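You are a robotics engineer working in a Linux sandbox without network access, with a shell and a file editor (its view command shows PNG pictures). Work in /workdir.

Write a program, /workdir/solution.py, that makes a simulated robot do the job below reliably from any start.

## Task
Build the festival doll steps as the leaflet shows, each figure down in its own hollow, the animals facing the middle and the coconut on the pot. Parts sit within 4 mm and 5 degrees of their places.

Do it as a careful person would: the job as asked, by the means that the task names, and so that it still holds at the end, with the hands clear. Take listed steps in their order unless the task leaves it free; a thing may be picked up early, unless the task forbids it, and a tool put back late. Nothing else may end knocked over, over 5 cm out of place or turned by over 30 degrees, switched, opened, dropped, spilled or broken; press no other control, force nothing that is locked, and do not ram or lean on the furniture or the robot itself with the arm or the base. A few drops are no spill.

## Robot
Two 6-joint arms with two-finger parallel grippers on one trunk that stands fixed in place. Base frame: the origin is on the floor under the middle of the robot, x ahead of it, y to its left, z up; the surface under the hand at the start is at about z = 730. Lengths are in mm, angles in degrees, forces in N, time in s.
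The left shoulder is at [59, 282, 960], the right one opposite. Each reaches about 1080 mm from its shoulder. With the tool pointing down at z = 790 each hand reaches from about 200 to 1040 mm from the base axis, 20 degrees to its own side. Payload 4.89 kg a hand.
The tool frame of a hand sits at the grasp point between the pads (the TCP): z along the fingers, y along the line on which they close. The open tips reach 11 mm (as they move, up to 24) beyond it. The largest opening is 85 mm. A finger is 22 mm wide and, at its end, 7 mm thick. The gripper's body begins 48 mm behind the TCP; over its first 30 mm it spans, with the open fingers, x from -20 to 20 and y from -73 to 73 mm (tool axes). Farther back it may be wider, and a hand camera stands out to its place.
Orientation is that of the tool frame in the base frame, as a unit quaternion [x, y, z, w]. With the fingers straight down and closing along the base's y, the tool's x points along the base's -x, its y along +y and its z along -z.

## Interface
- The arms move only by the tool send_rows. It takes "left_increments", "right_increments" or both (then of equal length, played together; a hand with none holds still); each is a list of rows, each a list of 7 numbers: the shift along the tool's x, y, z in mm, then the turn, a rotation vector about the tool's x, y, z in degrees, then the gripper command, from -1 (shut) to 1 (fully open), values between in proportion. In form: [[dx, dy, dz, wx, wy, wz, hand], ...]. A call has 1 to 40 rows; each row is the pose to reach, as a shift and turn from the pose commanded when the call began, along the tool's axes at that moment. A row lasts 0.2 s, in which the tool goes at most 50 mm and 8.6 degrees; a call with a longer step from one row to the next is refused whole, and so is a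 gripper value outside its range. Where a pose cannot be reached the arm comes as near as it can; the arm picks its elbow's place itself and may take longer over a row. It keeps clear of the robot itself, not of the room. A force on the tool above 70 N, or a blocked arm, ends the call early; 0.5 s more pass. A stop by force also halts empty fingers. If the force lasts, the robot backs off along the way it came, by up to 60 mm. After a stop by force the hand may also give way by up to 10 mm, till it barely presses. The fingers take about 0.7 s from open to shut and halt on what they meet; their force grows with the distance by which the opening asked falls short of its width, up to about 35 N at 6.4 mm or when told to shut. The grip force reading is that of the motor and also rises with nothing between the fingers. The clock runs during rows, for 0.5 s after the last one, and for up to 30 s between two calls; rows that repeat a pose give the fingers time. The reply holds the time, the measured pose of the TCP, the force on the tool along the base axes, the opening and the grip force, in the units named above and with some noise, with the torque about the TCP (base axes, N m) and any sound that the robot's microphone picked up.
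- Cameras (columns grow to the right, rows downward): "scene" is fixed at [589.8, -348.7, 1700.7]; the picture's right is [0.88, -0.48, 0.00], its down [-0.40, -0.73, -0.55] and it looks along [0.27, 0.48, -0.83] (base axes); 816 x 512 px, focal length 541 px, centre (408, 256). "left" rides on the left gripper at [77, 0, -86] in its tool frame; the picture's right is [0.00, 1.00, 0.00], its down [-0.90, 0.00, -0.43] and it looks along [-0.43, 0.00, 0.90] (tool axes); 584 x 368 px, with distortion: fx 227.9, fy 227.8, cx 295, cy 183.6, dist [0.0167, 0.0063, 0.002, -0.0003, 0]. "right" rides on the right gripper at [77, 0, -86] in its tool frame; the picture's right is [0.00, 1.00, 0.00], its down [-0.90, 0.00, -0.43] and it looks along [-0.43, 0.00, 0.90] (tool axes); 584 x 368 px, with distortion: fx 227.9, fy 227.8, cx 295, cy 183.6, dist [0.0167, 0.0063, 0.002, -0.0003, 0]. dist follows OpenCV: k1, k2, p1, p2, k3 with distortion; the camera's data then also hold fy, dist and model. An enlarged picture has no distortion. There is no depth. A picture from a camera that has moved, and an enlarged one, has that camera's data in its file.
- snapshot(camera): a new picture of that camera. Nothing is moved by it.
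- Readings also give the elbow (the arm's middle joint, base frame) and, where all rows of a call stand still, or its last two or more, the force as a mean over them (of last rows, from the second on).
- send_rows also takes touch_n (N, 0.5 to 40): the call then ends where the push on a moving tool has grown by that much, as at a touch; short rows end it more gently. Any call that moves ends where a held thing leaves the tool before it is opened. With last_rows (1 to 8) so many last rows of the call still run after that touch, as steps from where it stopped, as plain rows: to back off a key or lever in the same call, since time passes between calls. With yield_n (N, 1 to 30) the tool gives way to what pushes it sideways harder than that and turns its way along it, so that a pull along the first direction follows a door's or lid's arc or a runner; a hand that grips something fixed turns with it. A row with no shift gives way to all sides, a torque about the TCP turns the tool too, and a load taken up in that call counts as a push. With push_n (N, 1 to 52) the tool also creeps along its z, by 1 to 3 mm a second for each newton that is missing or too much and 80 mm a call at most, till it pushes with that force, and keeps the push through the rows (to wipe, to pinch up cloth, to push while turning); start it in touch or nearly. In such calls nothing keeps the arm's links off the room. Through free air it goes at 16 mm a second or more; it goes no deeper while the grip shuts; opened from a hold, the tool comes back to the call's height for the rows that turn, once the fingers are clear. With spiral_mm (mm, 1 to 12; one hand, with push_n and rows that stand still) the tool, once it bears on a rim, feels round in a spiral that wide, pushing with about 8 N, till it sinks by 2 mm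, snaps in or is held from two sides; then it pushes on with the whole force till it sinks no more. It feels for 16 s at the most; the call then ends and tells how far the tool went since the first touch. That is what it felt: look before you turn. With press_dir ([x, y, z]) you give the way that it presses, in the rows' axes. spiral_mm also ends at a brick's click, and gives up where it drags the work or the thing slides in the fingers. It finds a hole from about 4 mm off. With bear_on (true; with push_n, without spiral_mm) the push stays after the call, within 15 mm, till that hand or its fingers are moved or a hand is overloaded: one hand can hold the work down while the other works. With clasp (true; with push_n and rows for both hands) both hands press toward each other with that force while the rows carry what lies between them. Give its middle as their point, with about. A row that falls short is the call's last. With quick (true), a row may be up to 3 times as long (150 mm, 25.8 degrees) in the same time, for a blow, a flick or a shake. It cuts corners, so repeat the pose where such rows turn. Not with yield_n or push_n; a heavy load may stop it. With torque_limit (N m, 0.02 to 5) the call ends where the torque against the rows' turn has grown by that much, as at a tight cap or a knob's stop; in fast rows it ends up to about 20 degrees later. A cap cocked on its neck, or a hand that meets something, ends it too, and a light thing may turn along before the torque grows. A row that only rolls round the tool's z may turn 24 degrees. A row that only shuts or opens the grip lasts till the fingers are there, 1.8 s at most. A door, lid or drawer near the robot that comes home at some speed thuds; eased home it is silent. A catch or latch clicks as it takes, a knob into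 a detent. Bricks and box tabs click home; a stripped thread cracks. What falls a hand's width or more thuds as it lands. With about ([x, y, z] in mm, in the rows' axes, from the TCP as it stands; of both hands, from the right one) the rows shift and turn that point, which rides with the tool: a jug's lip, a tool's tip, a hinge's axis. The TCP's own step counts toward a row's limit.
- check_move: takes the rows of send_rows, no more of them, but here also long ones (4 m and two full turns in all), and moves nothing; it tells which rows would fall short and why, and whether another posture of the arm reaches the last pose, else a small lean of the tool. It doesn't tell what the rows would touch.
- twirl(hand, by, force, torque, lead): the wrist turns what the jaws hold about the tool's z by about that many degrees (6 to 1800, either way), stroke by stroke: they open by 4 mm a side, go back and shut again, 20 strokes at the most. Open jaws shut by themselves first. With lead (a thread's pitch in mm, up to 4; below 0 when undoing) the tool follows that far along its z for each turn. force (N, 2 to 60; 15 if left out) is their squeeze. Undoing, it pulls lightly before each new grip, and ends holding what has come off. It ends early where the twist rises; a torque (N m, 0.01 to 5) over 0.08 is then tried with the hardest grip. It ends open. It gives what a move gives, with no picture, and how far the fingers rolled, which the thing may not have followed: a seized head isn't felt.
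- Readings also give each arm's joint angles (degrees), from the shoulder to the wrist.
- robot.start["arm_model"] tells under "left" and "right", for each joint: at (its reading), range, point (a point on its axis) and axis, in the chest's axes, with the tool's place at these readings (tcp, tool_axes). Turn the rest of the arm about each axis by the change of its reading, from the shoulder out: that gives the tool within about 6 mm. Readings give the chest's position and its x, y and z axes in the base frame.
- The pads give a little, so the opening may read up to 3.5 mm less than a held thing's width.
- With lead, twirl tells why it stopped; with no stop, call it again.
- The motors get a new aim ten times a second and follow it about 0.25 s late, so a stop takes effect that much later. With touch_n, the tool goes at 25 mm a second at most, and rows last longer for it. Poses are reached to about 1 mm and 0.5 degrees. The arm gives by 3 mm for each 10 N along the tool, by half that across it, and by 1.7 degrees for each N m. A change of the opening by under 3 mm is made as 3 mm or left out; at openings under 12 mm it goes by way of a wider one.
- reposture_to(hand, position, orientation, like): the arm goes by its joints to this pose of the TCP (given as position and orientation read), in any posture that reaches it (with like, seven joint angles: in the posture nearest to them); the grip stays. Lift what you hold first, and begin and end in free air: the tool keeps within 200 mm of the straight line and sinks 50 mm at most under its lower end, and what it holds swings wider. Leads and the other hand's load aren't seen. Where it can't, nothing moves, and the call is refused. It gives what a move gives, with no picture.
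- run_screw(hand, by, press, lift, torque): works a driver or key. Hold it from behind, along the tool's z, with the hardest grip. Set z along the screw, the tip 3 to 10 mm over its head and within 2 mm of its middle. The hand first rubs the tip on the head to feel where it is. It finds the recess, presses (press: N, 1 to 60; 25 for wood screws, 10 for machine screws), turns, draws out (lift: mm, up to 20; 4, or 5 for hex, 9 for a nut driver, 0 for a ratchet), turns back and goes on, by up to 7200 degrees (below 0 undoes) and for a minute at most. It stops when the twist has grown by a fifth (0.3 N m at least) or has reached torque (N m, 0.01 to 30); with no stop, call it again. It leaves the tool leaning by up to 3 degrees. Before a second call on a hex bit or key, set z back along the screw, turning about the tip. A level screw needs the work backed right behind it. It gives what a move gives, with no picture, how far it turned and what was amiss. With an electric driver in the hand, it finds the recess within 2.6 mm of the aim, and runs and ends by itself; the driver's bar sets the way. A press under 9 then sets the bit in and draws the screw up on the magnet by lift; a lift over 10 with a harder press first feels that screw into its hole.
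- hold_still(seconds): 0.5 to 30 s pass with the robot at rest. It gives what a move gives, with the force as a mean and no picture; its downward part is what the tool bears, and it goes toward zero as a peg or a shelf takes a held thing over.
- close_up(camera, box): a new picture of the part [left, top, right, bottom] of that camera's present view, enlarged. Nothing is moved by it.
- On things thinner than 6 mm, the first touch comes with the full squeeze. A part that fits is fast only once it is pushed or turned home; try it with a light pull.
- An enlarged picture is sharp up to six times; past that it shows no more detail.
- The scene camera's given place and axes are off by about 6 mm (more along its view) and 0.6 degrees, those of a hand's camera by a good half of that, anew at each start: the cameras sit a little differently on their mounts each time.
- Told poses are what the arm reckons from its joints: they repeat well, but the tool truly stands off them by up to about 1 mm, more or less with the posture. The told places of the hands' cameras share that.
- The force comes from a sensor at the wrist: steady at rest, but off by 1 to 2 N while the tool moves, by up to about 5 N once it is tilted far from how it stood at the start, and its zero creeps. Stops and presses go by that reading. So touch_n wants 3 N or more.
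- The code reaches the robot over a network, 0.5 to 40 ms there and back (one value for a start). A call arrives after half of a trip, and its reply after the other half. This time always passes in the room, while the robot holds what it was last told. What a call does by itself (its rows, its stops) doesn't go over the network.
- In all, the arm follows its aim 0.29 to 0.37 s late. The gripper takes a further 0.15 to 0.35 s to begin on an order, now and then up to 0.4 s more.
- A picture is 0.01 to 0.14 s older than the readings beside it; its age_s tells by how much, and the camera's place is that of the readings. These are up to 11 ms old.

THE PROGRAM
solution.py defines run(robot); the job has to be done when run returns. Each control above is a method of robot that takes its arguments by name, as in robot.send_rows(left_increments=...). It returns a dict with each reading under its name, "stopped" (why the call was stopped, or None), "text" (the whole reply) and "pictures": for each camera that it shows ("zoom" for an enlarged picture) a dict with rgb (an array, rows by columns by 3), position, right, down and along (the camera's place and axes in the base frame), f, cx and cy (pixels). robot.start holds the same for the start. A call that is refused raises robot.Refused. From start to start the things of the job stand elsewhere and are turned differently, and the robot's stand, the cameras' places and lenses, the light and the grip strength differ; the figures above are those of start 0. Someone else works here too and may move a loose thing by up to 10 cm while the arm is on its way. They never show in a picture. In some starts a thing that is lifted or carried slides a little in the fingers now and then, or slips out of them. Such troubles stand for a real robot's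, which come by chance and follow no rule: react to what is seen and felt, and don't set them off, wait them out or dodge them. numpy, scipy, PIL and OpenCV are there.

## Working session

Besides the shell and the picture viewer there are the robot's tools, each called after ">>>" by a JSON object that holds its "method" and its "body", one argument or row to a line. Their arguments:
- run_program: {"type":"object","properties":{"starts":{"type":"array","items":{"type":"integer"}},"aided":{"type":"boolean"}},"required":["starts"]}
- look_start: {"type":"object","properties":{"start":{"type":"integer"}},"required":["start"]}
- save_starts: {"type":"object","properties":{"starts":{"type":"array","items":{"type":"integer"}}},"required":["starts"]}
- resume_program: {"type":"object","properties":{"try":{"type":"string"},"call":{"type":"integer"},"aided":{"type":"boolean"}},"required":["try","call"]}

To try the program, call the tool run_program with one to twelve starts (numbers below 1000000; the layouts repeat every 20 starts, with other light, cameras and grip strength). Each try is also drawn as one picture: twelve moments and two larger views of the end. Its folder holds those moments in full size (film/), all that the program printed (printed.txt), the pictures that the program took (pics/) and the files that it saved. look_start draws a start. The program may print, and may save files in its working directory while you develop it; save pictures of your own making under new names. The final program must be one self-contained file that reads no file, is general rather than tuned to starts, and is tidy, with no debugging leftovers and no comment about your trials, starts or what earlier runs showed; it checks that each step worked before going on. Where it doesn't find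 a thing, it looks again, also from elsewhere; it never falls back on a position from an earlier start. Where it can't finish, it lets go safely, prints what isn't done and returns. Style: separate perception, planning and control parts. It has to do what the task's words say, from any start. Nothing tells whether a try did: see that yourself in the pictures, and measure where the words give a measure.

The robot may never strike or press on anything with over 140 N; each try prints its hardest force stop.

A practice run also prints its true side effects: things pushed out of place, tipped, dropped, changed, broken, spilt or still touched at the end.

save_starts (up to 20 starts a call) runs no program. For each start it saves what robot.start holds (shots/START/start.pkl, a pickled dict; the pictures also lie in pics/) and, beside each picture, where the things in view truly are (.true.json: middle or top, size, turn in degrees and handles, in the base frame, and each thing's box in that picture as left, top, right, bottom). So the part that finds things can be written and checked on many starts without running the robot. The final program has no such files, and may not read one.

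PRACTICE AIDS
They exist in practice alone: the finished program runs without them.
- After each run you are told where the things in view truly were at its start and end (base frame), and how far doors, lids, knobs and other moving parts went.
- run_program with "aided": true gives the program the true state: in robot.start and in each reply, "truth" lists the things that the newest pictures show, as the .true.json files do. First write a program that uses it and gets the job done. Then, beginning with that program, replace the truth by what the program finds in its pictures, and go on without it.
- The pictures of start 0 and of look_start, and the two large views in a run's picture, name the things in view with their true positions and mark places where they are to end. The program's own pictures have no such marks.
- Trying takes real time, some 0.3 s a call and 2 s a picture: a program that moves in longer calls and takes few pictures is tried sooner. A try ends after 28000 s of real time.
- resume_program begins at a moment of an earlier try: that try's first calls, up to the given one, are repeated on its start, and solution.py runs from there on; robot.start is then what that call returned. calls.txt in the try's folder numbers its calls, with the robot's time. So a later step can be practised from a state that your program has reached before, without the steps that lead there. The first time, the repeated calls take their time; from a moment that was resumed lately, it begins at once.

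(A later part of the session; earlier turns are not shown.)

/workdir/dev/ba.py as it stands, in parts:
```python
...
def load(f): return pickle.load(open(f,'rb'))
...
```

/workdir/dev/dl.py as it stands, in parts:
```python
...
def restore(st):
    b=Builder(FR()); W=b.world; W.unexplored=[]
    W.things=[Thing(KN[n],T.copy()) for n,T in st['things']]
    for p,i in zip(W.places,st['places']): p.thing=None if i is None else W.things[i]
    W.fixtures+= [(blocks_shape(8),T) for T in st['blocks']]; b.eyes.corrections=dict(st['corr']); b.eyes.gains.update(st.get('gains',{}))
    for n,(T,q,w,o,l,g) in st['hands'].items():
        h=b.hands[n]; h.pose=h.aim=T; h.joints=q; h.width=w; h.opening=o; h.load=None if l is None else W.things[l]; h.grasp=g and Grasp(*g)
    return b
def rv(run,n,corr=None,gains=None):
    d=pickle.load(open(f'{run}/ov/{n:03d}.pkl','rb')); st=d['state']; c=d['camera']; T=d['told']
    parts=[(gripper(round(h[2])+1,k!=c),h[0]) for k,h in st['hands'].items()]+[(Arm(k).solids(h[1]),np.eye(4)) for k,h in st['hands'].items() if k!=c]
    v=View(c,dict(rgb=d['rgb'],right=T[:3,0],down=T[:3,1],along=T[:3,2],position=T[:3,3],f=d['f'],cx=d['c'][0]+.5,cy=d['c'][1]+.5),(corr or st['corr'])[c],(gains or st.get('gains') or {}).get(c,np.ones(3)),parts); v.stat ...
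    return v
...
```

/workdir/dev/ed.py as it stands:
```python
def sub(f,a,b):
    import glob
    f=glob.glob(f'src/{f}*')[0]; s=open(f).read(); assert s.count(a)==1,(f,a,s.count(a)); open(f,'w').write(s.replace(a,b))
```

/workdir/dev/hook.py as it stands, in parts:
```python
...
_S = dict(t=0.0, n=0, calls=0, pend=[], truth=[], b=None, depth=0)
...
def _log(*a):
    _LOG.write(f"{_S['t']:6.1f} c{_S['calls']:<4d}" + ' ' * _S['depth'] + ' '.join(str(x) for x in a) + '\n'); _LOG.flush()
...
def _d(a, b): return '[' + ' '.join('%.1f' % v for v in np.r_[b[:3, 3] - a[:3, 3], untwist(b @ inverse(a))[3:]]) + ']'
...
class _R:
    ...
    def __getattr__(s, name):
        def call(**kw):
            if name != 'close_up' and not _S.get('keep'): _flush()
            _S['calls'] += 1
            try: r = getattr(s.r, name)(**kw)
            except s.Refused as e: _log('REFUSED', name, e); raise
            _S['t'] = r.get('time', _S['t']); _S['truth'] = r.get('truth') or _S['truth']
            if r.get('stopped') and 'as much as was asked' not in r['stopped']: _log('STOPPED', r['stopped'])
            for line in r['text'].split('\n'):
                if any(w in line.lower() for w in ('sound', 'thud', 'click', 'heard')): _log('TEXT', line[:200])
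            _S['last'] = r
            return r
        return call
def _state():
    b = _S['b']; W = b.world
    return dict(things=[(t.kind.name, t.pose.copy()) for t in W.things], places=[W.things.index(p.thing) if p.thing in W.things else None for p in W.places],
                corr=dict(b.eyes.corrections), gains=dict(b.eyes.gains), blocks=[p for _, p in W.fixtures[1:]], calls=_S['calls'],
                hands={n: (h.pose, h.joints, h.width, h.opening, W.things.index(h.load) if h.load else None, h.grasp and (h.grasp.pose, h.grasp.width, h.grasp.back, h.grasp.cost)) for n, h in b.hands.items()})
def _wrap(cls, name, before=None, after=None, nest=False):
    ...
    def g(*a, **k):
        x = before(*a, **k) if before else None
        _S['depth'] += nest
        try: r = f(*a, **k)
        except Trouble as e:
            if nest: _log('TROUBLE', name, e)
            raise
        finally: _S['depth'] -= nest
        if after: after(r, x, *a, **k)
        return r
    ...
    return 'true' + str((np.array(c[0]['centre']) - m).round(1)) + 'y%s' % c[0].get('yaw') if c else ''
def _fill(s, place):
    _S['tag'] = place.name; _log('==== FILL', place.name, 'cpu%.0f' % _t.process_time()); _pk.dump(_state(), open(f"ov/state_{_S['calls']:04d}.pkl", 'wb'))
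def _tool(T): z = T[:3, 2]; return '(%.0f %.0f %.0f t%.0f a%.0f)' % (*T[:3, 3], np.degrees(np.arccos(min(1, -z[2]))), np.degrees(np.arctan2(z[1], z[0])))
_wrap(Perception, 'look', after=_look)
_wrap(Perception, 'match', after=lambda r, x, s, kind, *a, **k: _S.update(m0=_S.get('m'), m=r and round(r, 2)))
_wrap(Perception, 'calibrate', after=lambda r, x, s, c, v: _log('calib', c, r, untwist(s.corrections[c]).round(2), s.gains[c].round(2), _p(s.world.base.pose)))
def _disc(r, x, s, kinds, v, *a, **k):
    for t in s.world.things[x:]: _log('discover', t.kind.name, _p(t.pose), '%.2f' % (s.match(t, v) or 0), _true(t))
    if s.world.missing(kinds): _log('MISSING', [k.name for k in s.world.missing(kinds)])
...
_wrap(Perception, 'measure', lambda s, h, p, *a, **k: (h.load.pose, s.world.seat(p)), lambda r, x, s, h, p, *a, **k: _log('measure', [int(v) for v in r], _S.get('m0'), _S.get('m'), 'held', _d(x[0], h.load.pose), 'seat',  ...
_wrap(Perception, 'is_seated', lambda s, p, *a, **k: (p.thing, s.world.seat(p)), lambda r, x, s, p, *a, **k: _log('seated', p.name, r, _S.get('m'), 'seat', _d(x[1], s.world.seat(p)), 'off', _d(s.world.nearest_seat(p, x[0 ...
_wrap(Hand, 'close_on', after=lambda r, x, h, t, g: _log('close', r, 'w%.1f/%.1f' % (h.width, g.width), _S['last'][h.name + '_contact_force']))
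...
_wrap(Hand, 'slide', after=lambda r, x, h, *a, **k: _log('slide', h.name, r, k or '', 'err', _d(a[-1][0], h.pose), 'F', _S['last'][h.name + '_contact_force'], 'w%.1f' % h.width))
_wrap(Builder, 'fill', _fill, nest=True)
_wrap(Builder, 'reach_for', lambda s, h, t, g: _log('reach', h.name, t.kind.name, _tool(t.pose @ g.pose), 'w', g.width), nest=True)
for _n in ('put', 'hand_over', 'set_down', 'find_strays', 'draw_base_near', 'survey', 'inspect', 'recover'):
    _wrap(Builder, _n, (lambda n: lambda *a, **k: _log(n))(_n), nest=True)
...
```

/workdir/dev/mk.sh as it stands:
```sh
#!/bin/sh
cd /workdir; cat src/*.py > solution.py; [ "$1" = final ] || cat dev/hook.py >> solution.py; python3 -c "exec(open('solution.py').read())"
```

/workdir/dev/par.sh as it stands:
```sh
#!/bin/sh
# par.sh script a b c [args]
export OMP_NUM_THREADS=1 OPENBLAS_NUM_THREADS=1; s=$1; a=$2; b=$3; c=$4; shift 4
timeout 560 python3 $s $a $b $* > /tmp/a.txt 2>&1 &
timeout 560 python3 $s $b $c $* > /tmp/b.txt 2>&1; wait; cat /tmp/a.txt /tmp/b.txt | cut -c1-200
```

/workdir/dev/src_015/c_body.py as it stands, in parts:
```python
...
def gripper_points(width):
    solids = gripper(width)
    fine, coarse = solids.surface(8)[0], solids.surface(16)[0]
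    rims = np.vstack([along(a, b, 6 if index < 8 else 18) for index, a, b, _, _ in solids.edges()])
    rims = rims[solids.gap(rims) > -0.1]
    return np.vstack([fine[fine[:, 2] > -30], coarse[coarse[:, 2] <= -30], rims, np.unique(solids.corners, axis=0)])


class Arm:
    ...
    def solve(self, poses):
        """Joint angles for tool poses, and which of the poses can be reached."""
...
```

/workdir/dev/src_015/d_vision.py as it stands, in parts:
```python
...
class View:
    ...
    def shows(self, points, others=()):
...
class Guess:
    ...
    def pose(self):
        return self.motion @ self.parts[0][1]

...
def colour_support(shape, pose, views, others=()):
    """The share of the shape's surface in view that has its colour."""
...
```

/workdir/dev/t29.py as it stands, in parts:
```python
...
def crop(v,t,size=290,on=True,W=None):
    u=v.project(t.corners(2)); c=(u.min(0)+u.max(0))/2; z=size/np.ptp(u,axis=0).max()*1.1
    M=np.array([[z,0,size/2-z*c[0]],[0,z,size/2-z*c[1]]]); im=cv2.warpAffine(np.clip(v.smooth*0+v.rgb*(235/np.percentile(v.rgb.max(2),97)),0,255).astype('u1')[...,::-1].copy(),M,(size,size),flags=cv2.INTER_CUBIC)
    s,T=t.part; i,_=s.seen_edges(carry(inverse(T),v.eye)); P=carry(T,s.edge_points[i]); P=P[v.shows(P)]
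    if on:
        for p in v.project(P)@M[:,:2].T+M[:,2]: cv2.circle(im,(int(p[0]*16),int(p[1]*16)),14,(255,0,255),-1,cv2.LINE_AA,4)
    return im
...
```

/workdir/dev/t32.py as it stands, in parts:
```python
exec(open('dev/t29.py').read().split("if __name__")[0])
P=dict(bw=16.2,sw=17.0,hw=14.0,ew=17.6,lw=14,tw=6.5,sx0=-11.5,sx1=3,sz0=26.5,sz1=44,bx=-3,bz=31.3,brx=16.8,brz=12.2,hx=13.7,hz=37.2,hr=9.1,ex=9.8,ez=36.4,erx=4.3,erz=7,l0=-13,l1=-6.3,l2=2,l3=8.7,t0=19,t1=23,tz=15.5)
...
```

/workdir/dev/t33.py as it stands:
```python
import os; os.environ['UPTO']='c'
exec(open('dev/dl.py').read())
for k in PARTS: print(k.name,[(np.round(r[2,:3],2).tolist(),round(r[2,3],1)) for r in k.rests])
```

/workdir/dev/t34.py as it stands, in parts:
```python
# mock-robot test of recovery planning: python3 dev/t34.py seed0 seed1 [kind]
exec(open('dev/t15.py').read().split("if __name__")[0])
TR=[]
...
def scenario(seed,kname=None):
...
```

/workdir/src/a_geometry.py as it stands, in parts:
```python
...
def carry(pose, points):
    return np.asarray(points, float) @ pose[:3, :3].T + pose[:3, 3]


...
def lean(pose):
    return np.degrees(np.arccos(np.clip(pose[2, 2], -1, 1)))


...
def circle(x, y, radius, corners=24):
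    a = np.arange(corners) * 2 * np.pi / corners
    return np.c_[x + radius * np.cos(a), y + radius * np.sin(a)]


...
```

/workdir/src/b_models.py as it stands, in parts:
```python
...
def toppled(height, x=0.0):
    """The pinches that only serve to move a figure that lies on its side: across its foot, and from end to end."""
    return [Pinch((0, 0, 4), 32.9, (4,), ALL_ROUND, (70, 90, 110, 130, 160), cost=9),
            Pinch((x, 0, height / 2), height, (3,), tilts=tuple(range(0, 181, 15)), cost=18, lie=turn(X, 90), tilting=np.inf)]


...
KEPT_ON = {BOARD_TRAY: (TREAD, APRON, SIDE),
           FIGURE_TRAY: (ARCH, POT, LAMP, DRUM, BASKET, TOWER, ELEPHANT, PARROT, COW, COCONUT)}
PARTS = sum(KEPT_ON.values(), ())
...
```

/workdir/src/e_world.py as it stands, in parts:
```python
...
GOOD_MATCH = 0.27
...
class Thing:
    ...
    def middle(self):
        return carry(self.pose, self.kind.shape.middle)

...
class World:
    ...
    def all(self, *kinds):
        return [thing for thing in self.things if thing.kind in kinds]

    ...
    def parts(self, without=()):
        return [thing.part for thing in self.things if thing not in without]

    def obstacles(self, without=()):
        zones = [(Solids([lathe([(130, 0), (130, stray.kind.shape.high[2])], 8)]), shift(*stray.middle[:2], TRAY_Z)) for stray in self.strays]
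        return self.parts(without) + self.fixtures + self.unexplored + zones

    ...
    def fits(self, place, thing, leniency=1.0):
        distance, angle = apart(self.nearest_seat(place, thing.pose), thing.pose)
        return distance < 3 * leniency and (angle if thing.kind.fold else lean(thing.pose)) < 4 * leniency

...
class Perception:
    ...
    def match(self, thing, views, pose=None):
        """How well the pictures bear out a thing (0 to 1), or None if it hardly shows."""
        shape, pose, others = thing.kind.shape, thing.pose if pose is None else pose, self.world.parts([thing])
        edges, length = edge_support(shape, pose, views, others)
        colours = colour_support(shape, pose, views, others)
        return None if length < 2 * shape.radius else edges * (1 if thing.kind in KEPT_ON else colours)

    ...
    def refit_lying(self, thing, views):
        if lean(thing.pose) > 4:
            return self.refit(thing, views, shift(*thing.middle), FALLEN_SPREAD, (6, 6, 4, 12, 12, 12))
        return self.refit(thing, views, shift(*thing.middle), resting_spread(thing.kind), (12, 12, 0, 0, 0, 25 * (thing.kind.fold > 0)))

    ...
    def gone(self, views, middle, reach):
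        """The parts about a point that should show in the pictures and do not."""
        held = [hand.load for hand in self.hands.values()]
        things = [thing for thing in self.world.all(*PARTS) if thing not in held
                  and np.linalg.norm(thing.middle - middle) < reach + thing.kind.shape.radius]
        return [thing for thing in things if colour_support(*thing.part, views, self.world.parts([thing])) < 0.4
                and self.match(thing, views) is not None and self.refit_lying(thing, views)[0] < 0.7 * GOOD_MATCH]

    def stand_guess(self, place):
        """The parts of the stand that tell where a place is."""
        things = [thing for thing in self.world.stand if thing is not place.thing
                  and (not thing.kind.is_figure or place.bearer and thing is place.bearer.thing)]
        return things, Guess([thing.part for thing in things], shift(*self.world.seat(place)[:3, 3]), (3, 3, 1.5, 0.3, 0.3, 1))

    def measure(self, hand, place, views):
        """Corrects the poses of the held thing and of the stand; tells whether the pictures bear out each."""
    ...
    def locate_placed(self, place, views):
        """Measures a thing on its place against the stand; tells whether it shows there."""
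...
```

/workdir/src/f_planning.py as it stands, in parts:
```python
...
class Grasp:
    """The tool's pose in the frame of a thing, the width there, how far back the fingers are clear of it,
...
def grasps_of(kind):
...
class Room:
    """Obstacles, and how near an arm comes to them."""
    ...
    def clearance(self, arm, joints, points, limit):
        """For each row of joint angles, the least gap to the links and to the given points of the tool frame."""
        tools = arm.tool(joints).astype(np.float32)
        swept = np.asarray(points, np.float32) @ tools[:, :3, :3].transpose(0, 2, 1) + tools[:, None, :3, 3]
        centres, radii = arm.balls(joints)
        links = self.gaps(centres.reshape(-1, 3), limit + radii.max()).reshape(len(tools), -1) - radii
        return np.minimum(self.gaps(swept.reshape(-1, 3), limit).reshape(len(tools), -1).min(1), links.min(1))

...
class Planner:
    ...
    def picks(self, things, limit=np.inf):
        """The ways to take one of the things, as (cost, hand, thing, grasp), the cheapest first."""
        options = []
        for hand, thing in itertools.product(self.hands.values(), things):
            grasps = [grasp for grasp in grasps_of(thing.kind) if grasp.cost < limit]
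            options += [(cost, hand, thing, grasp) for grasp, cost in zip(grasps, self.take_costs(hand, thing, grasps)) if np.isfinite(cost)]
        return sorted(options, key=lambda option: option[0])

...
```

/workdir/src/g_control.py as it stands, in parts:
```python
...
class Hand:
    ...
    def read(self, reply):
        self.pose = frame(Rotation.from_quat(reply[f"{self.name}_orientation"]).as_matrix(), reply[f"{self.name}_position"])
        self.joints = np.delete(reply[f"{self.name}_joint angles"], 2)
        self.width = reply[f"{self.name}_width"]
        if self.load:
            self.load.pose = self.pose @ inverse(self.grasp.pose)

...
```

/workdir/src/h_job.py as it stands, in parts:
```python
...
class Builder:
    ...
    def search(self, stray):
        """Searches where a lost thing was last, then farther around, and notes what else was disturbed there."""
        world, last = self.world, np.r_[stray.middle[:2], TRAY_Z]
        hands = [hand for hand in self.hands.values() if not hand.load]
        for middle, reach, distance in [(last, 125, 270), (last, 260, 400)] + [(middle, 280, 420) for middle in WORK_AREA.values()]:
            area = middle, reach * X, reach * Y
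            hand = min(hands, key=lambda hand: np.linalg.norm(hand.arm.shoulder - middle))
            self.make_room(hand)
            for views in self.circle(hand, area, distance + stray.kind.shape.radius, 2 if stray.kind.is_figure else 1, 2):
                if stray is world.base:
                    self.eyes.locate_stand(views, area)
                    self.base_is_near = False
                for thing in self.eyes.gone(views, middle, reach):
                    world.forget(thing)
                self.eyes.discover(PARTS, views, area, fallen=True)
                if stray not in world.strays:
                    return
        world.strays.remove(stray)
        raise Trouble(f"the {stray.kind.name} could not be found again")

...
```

```bash
cd /workdir && cat > dev/t35.py <<'E'
exec(open('dev/t34.py').read().rsplit("if __name__",1)[0])
def plan_view(W,t,extra=()):
    im=np.full((420,420,3),255,'u1'); c=t.middle; L=[]
    for x in W.things:
        if x.kind in KEPT_ON: continue
        P=carry(x.pose,x.kind.shape.edge_points); L+=[(p,(0,0,255) if x is t else (int(np.clip((p[2]-730)*1.6,0,255)),120,0)) for p in P]
    for p,col in sorted(L,key=lambda e:e[0][2]): cv2.circle(im,(int(210-2.2*(p[1]-c[1])),int(210-2.2*(p[0]-c[0]))),1,col,-1)
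    return im
ims=[];n=0;bad=0
for seed in range(int(sys.argv[1]),int(sys.argv[2])):
    sc=scenario(seed,'fig')
    if not sc: continue
    b,pl,t=sc; n+=1
    if t.middle[2]<765 and abs(t.middle[1]-220)>150: continue
    if not b.planner.picks([t]):
        bad+=1; G=grasps_of(t.kind); room=Room(b.world.obstacles([t])); best=-99
        for h in b.hands.values():
            q,ok=h.arm.solve(t.pose@np.array([g.pose for g in G]))
            for k in np.flatnonzero(ok): best=max(best,room.clearance(h.arm,q[k],gripper_points(round(G[k].width+5)),8)[0])
        print(seed,pl.name,t.middle.round(),'l%.0f best gap %.1f'%(lean(t.pose),best),flush=True); im=plan_view(b.world,t); cv2.putText(im,str(seed),(5,20),0,.7,0); ims.append(im)
print(bad,n)
ims=(ims+[np.zeros((420,420,3),'u1')]*4)[:4]; cv2.imwrite(f'view/p{sys.argv[1]}.png',np.hstack(ims))
E
dev/par.sh dev/t35.py 100 170 240; python3 -c "
import cv2,numpy as np; cv2.imwrite('view/a.png',np.vstack([cv2.imread('view/p100.png'),cv2.imread('view/p170.png')]))"
```

```text
0 70
202 tower [911.  82. 741.] l103 best gap -2.2
233 left parrot [830. 157. 800.] l104 best gap -2.3
236 basket [832. 119. 846.] l91 best gap 0.7
3 70
```

View /workdir/view/a.png

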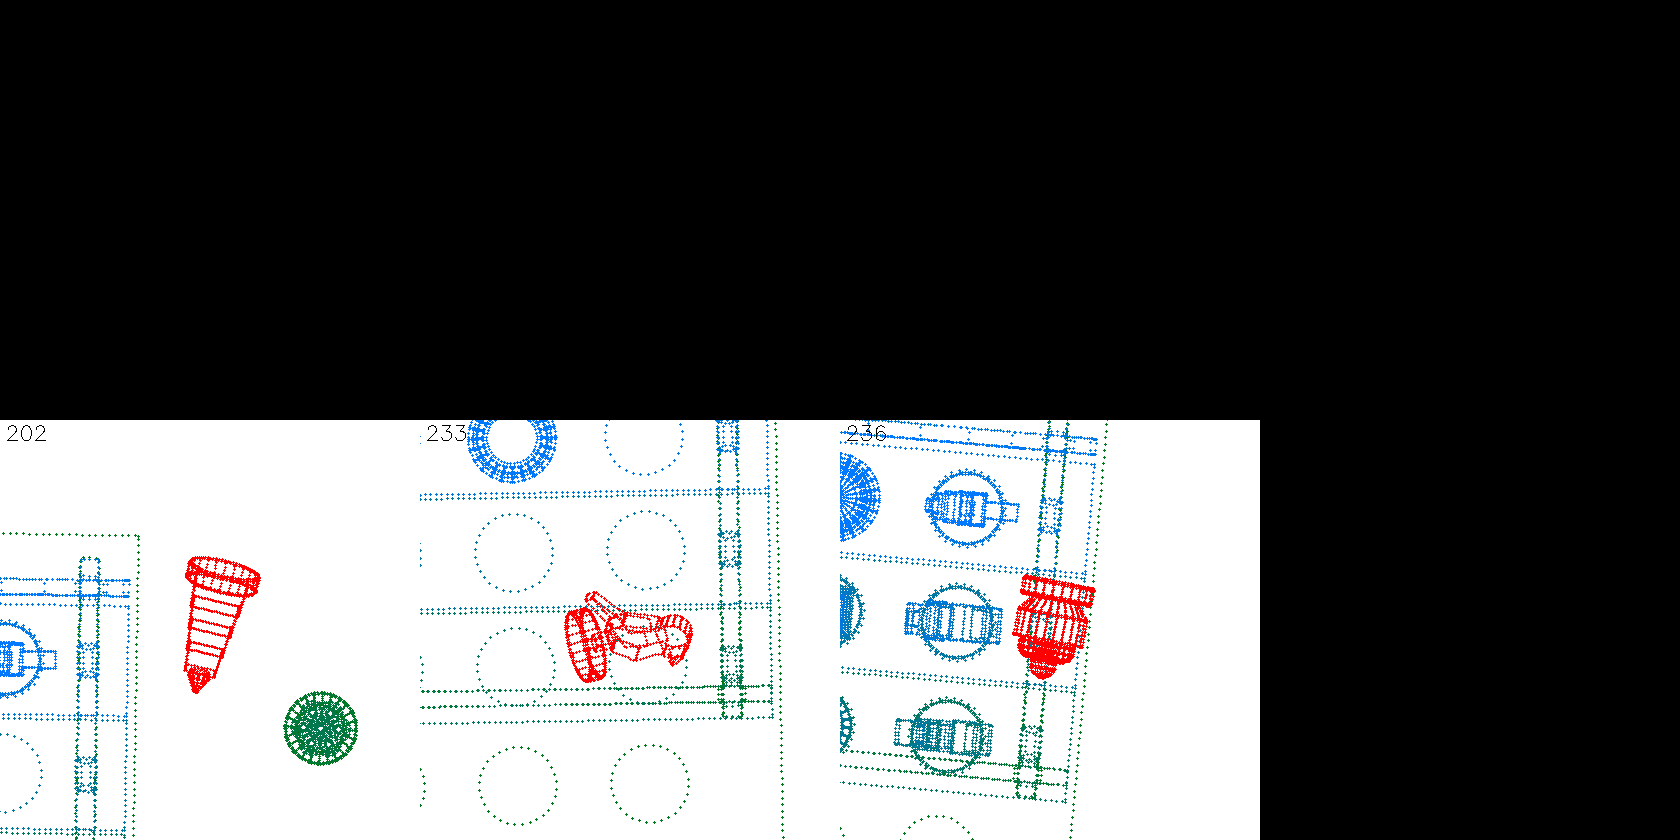

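```bash
cd /workdir && python3 - <<'E'
exec(open('dev/ed.py').read())
sub('b',"height, (3,), tilts","height, (3, 1, -2), tilts")
sub('h','''                for thing in self.eyes.gone(views, middle, reach):''','''                for thing in self.eyes.gone(views, last, 110):''')
s=open('dev/hook.py').read()
s=s.replace("h.grasp.back, h.grasp.cost))","h.grasp.back, h.grasp.cost, h.grasp.play))")
s=s.replace("_wrap(Perception, 'is_seated'","_wrap(Perception, 'locate_placed'")
s=s.replace("""def _fill(s, place):
    _S['tag'] = place.name; _log(""","""def _fill(s, place):
    if _S.get('tag') == place.name: return
    _S['tag'] = place.name; _log(""").replace("_wrap(Builder, 'fill'","_wrap(Builder, 'advance'")
s=s.replace("'find_strays', 'draw_base_near', 'survey', 'inspect', 'recover'","'search', 'draw_base_near', 'survey', 'inspect', 'set_aside', 'withdraw'")
s=s.replace("            if nest: _log('TROUBLE', name, e)","            if nest and not hasattr(e, 'logged'): e.logged = 1; _log('TROUBLE', name, e)")
s=s.replace("_wrap(Perception, 'match', after=lambda r, x, s, kind, *a, **k: _S.update(m0=_S.get('m'), m=r and round(r, 2)))","""_wrap(Perception, 'match', after=lambda r, x, s, kind, *a, **k: _S.update(m0=_S.get('m'), m=r and round(r, 2)))
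_wrap(Perception, 'refit', after=lambda r, x, *a, **k: _S.update(m=round(r[0], 2)))
_wrap(Perception, 'locate_held', lambda s, h, v: h.load.pose, lambda r, x, s, h, v: _log('inhand', r, _S.get('m'), _d(x, h.load.pose)))
_wrap(Hand, 'check_grip', lambda h: _log('check_grip w%.1f/%.1f' % (h.width, h.grasp.width)))""")
s=s.replace("_S['last'] = r\n","if 'left_contact_force' in r: _S['last'] = r\n")
s=s.replace("'w', g.width), nest=True)","'w', g.width, 'g%.1f' % g.cost), nest=True)")
open('dev/hook.py','w').write(s)
s=open('dev/dl.py').read()
s=s.replace("h.grasp=g and Grasp(*g)","h.grasp=g and Grasp(*(tuple(g)+(16,))[:5])")
open('dev/dl.py','w').write(s)
E
cat > dev/t36.py <<'E'
# replay perception calls of run 014_start13 with the present code
exec(open('dev/dl.py').read())
import re
r='runs/014_start13'; L=open(r+'/log.txt').read().split('\n'); place=None
for i,l in enumerate(L):
    if 'FILL' in l: place=l.split('FILL ')[1].rsplit(' ',1)[0]
    if ' look ' not in l or place is None: continue
    n=int(l.split()[3]); v=rv(r,n); b=restore(v.state); W=b.world; pl=next(p for p in W.places if p.name==place); t0=time.time()
    if ' locate ' in L[i+1]:
        p=np.array(re.search(r'\((.*?) y',L[i+1])[1].split(),float); t=min(W.all(pl.kind),key=lambda t:np.linalg.norm(t.pose[:3,3]-p)); T=t.pose
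        sc,P=b.eyes.refit_lying(t,[v]); print(f'{place}: loc {sc:.2f}/{L[i+1].split()[5]} d{np.linalg.norm(P[:3,3]-p):.1f} {time.time()-t0:.1f}s',end='; ')
    elif ' measure ' in L[i+1] and b.hands[v.camera].load:
        h=b.hands[v.camera]; T=h.load.pose; ok=b.eyes.measure(h,pl,[v]); print('meas',[int(x) for x in ok],'%.2f'%b.eyes.match(h.load,[v]),(h.load.pose-T)[:3,3].round(1),re.search(r'held \[(\S+ \S+ \S+)',L[i+1])[1],f'{time.time()-t0:.1f}s',end='; ')
    elif ' gone ' in L[i+1]: print('gone',[t.kind.name for t in b.eyes.gone([v],b.hands[v.camera].pose[:3,3],130)],end='; ')
    elif ' seated ' in L[i+1]: print('seat',b.eyes.locate_placed(pl,[v]),W.fits(pl,pl.thing))
E
python3 dev/t36.py 2>&1 | cut -c1-330; dev/mk.sh
```

```text
left side: loc 0.55/0.6 d0.1 0.5s; gone []; seat True True
right side: loc 0.68/0.69 d0.0 0.6s; gone []; seat True True
arch: loc 0.45/0.37 d1.0 0.4s; gone []; seat True True
apron: loc 0.81/0.81 d0.1 0.6s; gone []; seat True True
low tread: loc 0.77/0.77 d0.0 0.7s; gone []; seat True True
middle tread: loc 0.73/0.76 d0.0 0.5s; gone []; seat True True
top tread: loc 0.75/0.77 d0.0 0.7s; gone []; seat True True
pot: loc 0.70/0.77 d0.1 0.8s; gone ['coconut']; meas [1, 1] 0.53 [ 0.2 -0.6  0.2] 0.2 -0.6 0.2 0.9s; seat True True
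left parrot: loc 0.57/0.61 d0.1 0.7s; gone []; meas [1, 1] 0.58 [-0.3 -0.5  0.7] -0.2 -0.5 0.5 1.0s; seat True True
right parrot: loc 0.66/0.68 d0.0 0.7s; gone []; meas [1, 1] 0.63 [ 0.6  0.3 -1. ] 0.5 0.2 -0.8 1.0s; seat True True
coconut: loc 0.72/0.59 d0.3 0.7s; gone []; meas [1, 1] 0.64 [ 1.9 -0.2 -2. ] -4.3 0.4 4.6 1.4s; meas [1, 1] 0.68 [ 6.3 -0.7 -5.9] 1.6 -0.3 -0.9 1.0s; meas [1, 1] 0.64 [ 4.  -0.4 -4.6] -2.9 0.3 2.6 1.2s; meas [1, 1] 0.67 [ 7.7 -0.7 -7.6] 7.0 -0.6 -6.8 1.0s; seat True True
tower: loc 0.64/0.62 d0.0 0.6s; gone []; meas [1, 1] 0.52 [-1.7  0.7 -0.8] -1.7 0.7 -0.7 0.9s; seat True True
left elephant: loc 0.65/0.46 d1.1 0.7s; gone []; meas [1, 1] 0.59 [-1.6  1.1  1.4] -2.4 1.0 2.3 1.1s; seat True True
right elephant: loc 0.72/0.58 d0.5 0.7s; gone []; meas [1, 1] 0.62 [ 0.  -0.2  0.5] -0.5 -0.2 0.7 1.1s; seat True True
drum: loc 0.74/0.73 d0.1 0.6s; gone []; meas [1, 1] 0.58 [-0.5 -0.6  1.1] -0.5 -0.6 1.0 0.9s; seat True True
left cow: loc 0.47/0.44 d0.1 0.7s; gone []; meas [1, 1] 0.42 [ 0.9 -0.5 -1.5] 0.6 -0.5 -0.8 1.4s; seat True True
right cow: loc 0.55/0.52 d0.3 0.7s; gone []; meas [1, 1] 0.57 [0.7 1.9 0.4] 0.7 1.8 0.4 1.1s; seat True True
basket: loc 0.54/0.59 d0.0 0.9s; gone []; meas [1, 1] 0.49 [0.8 0.5 0.3] 0.8 0.5 0.3 1.1s; seat True True
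left lamp: loc 0.75/0.76 d0.1 0.6s; gone []; meas [1, 1] 0.56 [ 0.  -0.6 -0. ] 0.0 -0.6 -0.1 0.8s; seat True True
right lamp: loc 0.78/0.77 d0.0 0.5s; gone []; meas [1, 1] 0.54 [ 0.3  0.5 -0. ] 0.3 0.5 -0.0 0.8s; seat True True
```

```bash
cd /workdir && cat > dev/t37.py <<'E'
exec(open('dev/t29.py').read().split("if __name__")[0])
r='runs/014_start13'; L=open(r+'/log.txt').read().split('\n'); row=[]
for i,l in enumerate(L):
    if ' gone ' in l:
        n=int(L[i-1].split()[3]); v=rv(r,n,gains={'left':np.array([1.01,1,1.05]),'right':np.array([.99,1,1.04])}); b=restore(v.state); W=b.world
        for t in W.all(*PARTS):
            if np.linalg.norm(t.middle-b.hands[v.camera].pose[:3,3])<170+t.kind.shape.radius and b.eyes.match(t,[v]) is not None:
                c=colour_support(*t.part,[v],W.parts([t]))
                if c<.5:
                    sc=b.eyes.refit_lying(t,[v])[0]; im=crop(v,t,230); cv2.putText(im,'%d c%.2f s%.2f'%(n,c,sc),(3,14),0,.5,(0,255,255)); row.append(im)
row=(row+[row[0]*0]*16)[:16]; cv2.imwrite('view/a.png',np.vstack([np.hstack(row[:8]),np.hstack(row[8:])]))
E
python3 dev/t37.py
```

```text
(no output)
```

View /workdir/view/a.png

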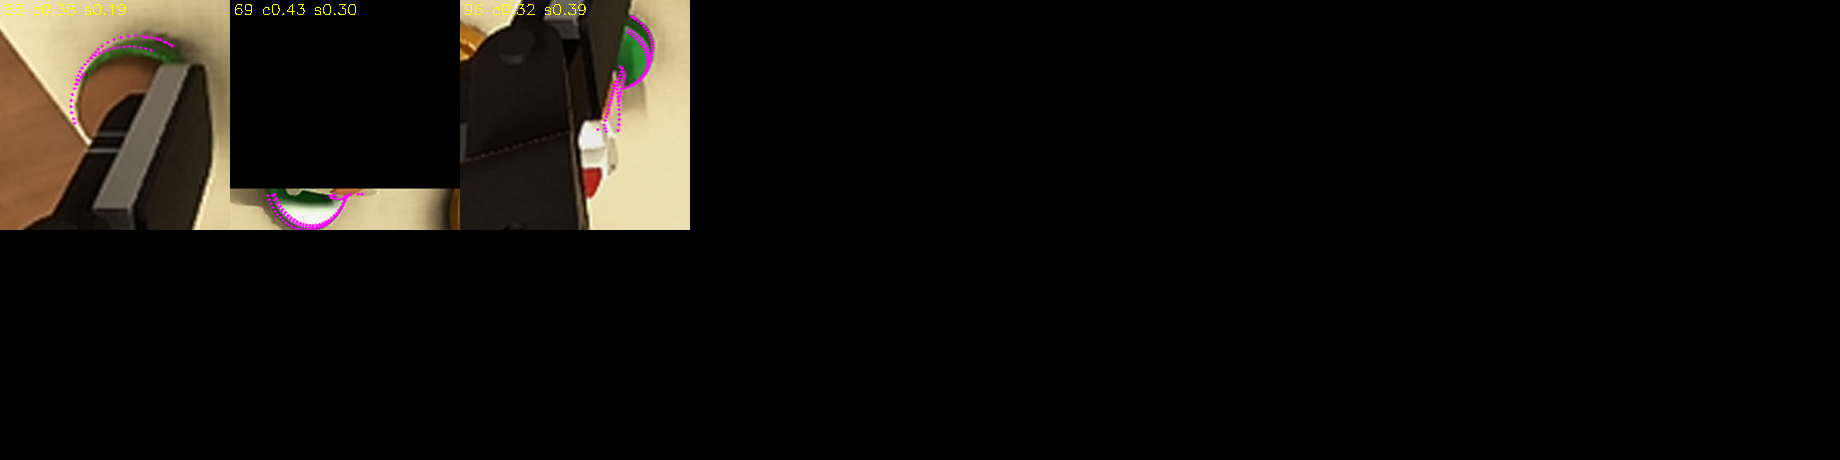

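```bash
cd /workdir && python3 - <<'E'
exec(open('dev/ed.py').read())
sub('e','''        return [thing for thing in things if colour_support(*thing.part, views, self.world.parts([thing])) < 0.4
                and self.match(thing, views) is not None and self.refit_lying(thing, views)[0] < 0.7 * GOOD_MATCH]
''','''        return [thing for thing in things if colour_support(*thing.part, views, self.world.parts([thing])) < 0.4
                and self.exposure(thing, views) > 0.55 and self.refit_lying(thing, views)[0] < 0.7 * GOOD_MATCH]

    def exposure(self, thing, views):
        """The share of a thing that nothing hides, in the picture that shows most of it."""
        points = carry(thing.pose, thing.kind.shape.face_points[::4])
        return max(view.shows(points, self.world.parts([thing])).mean() for view in views)
''')
E
dev/mk.sh; cp -r src dev/src_016
```

```text
(no output)
```

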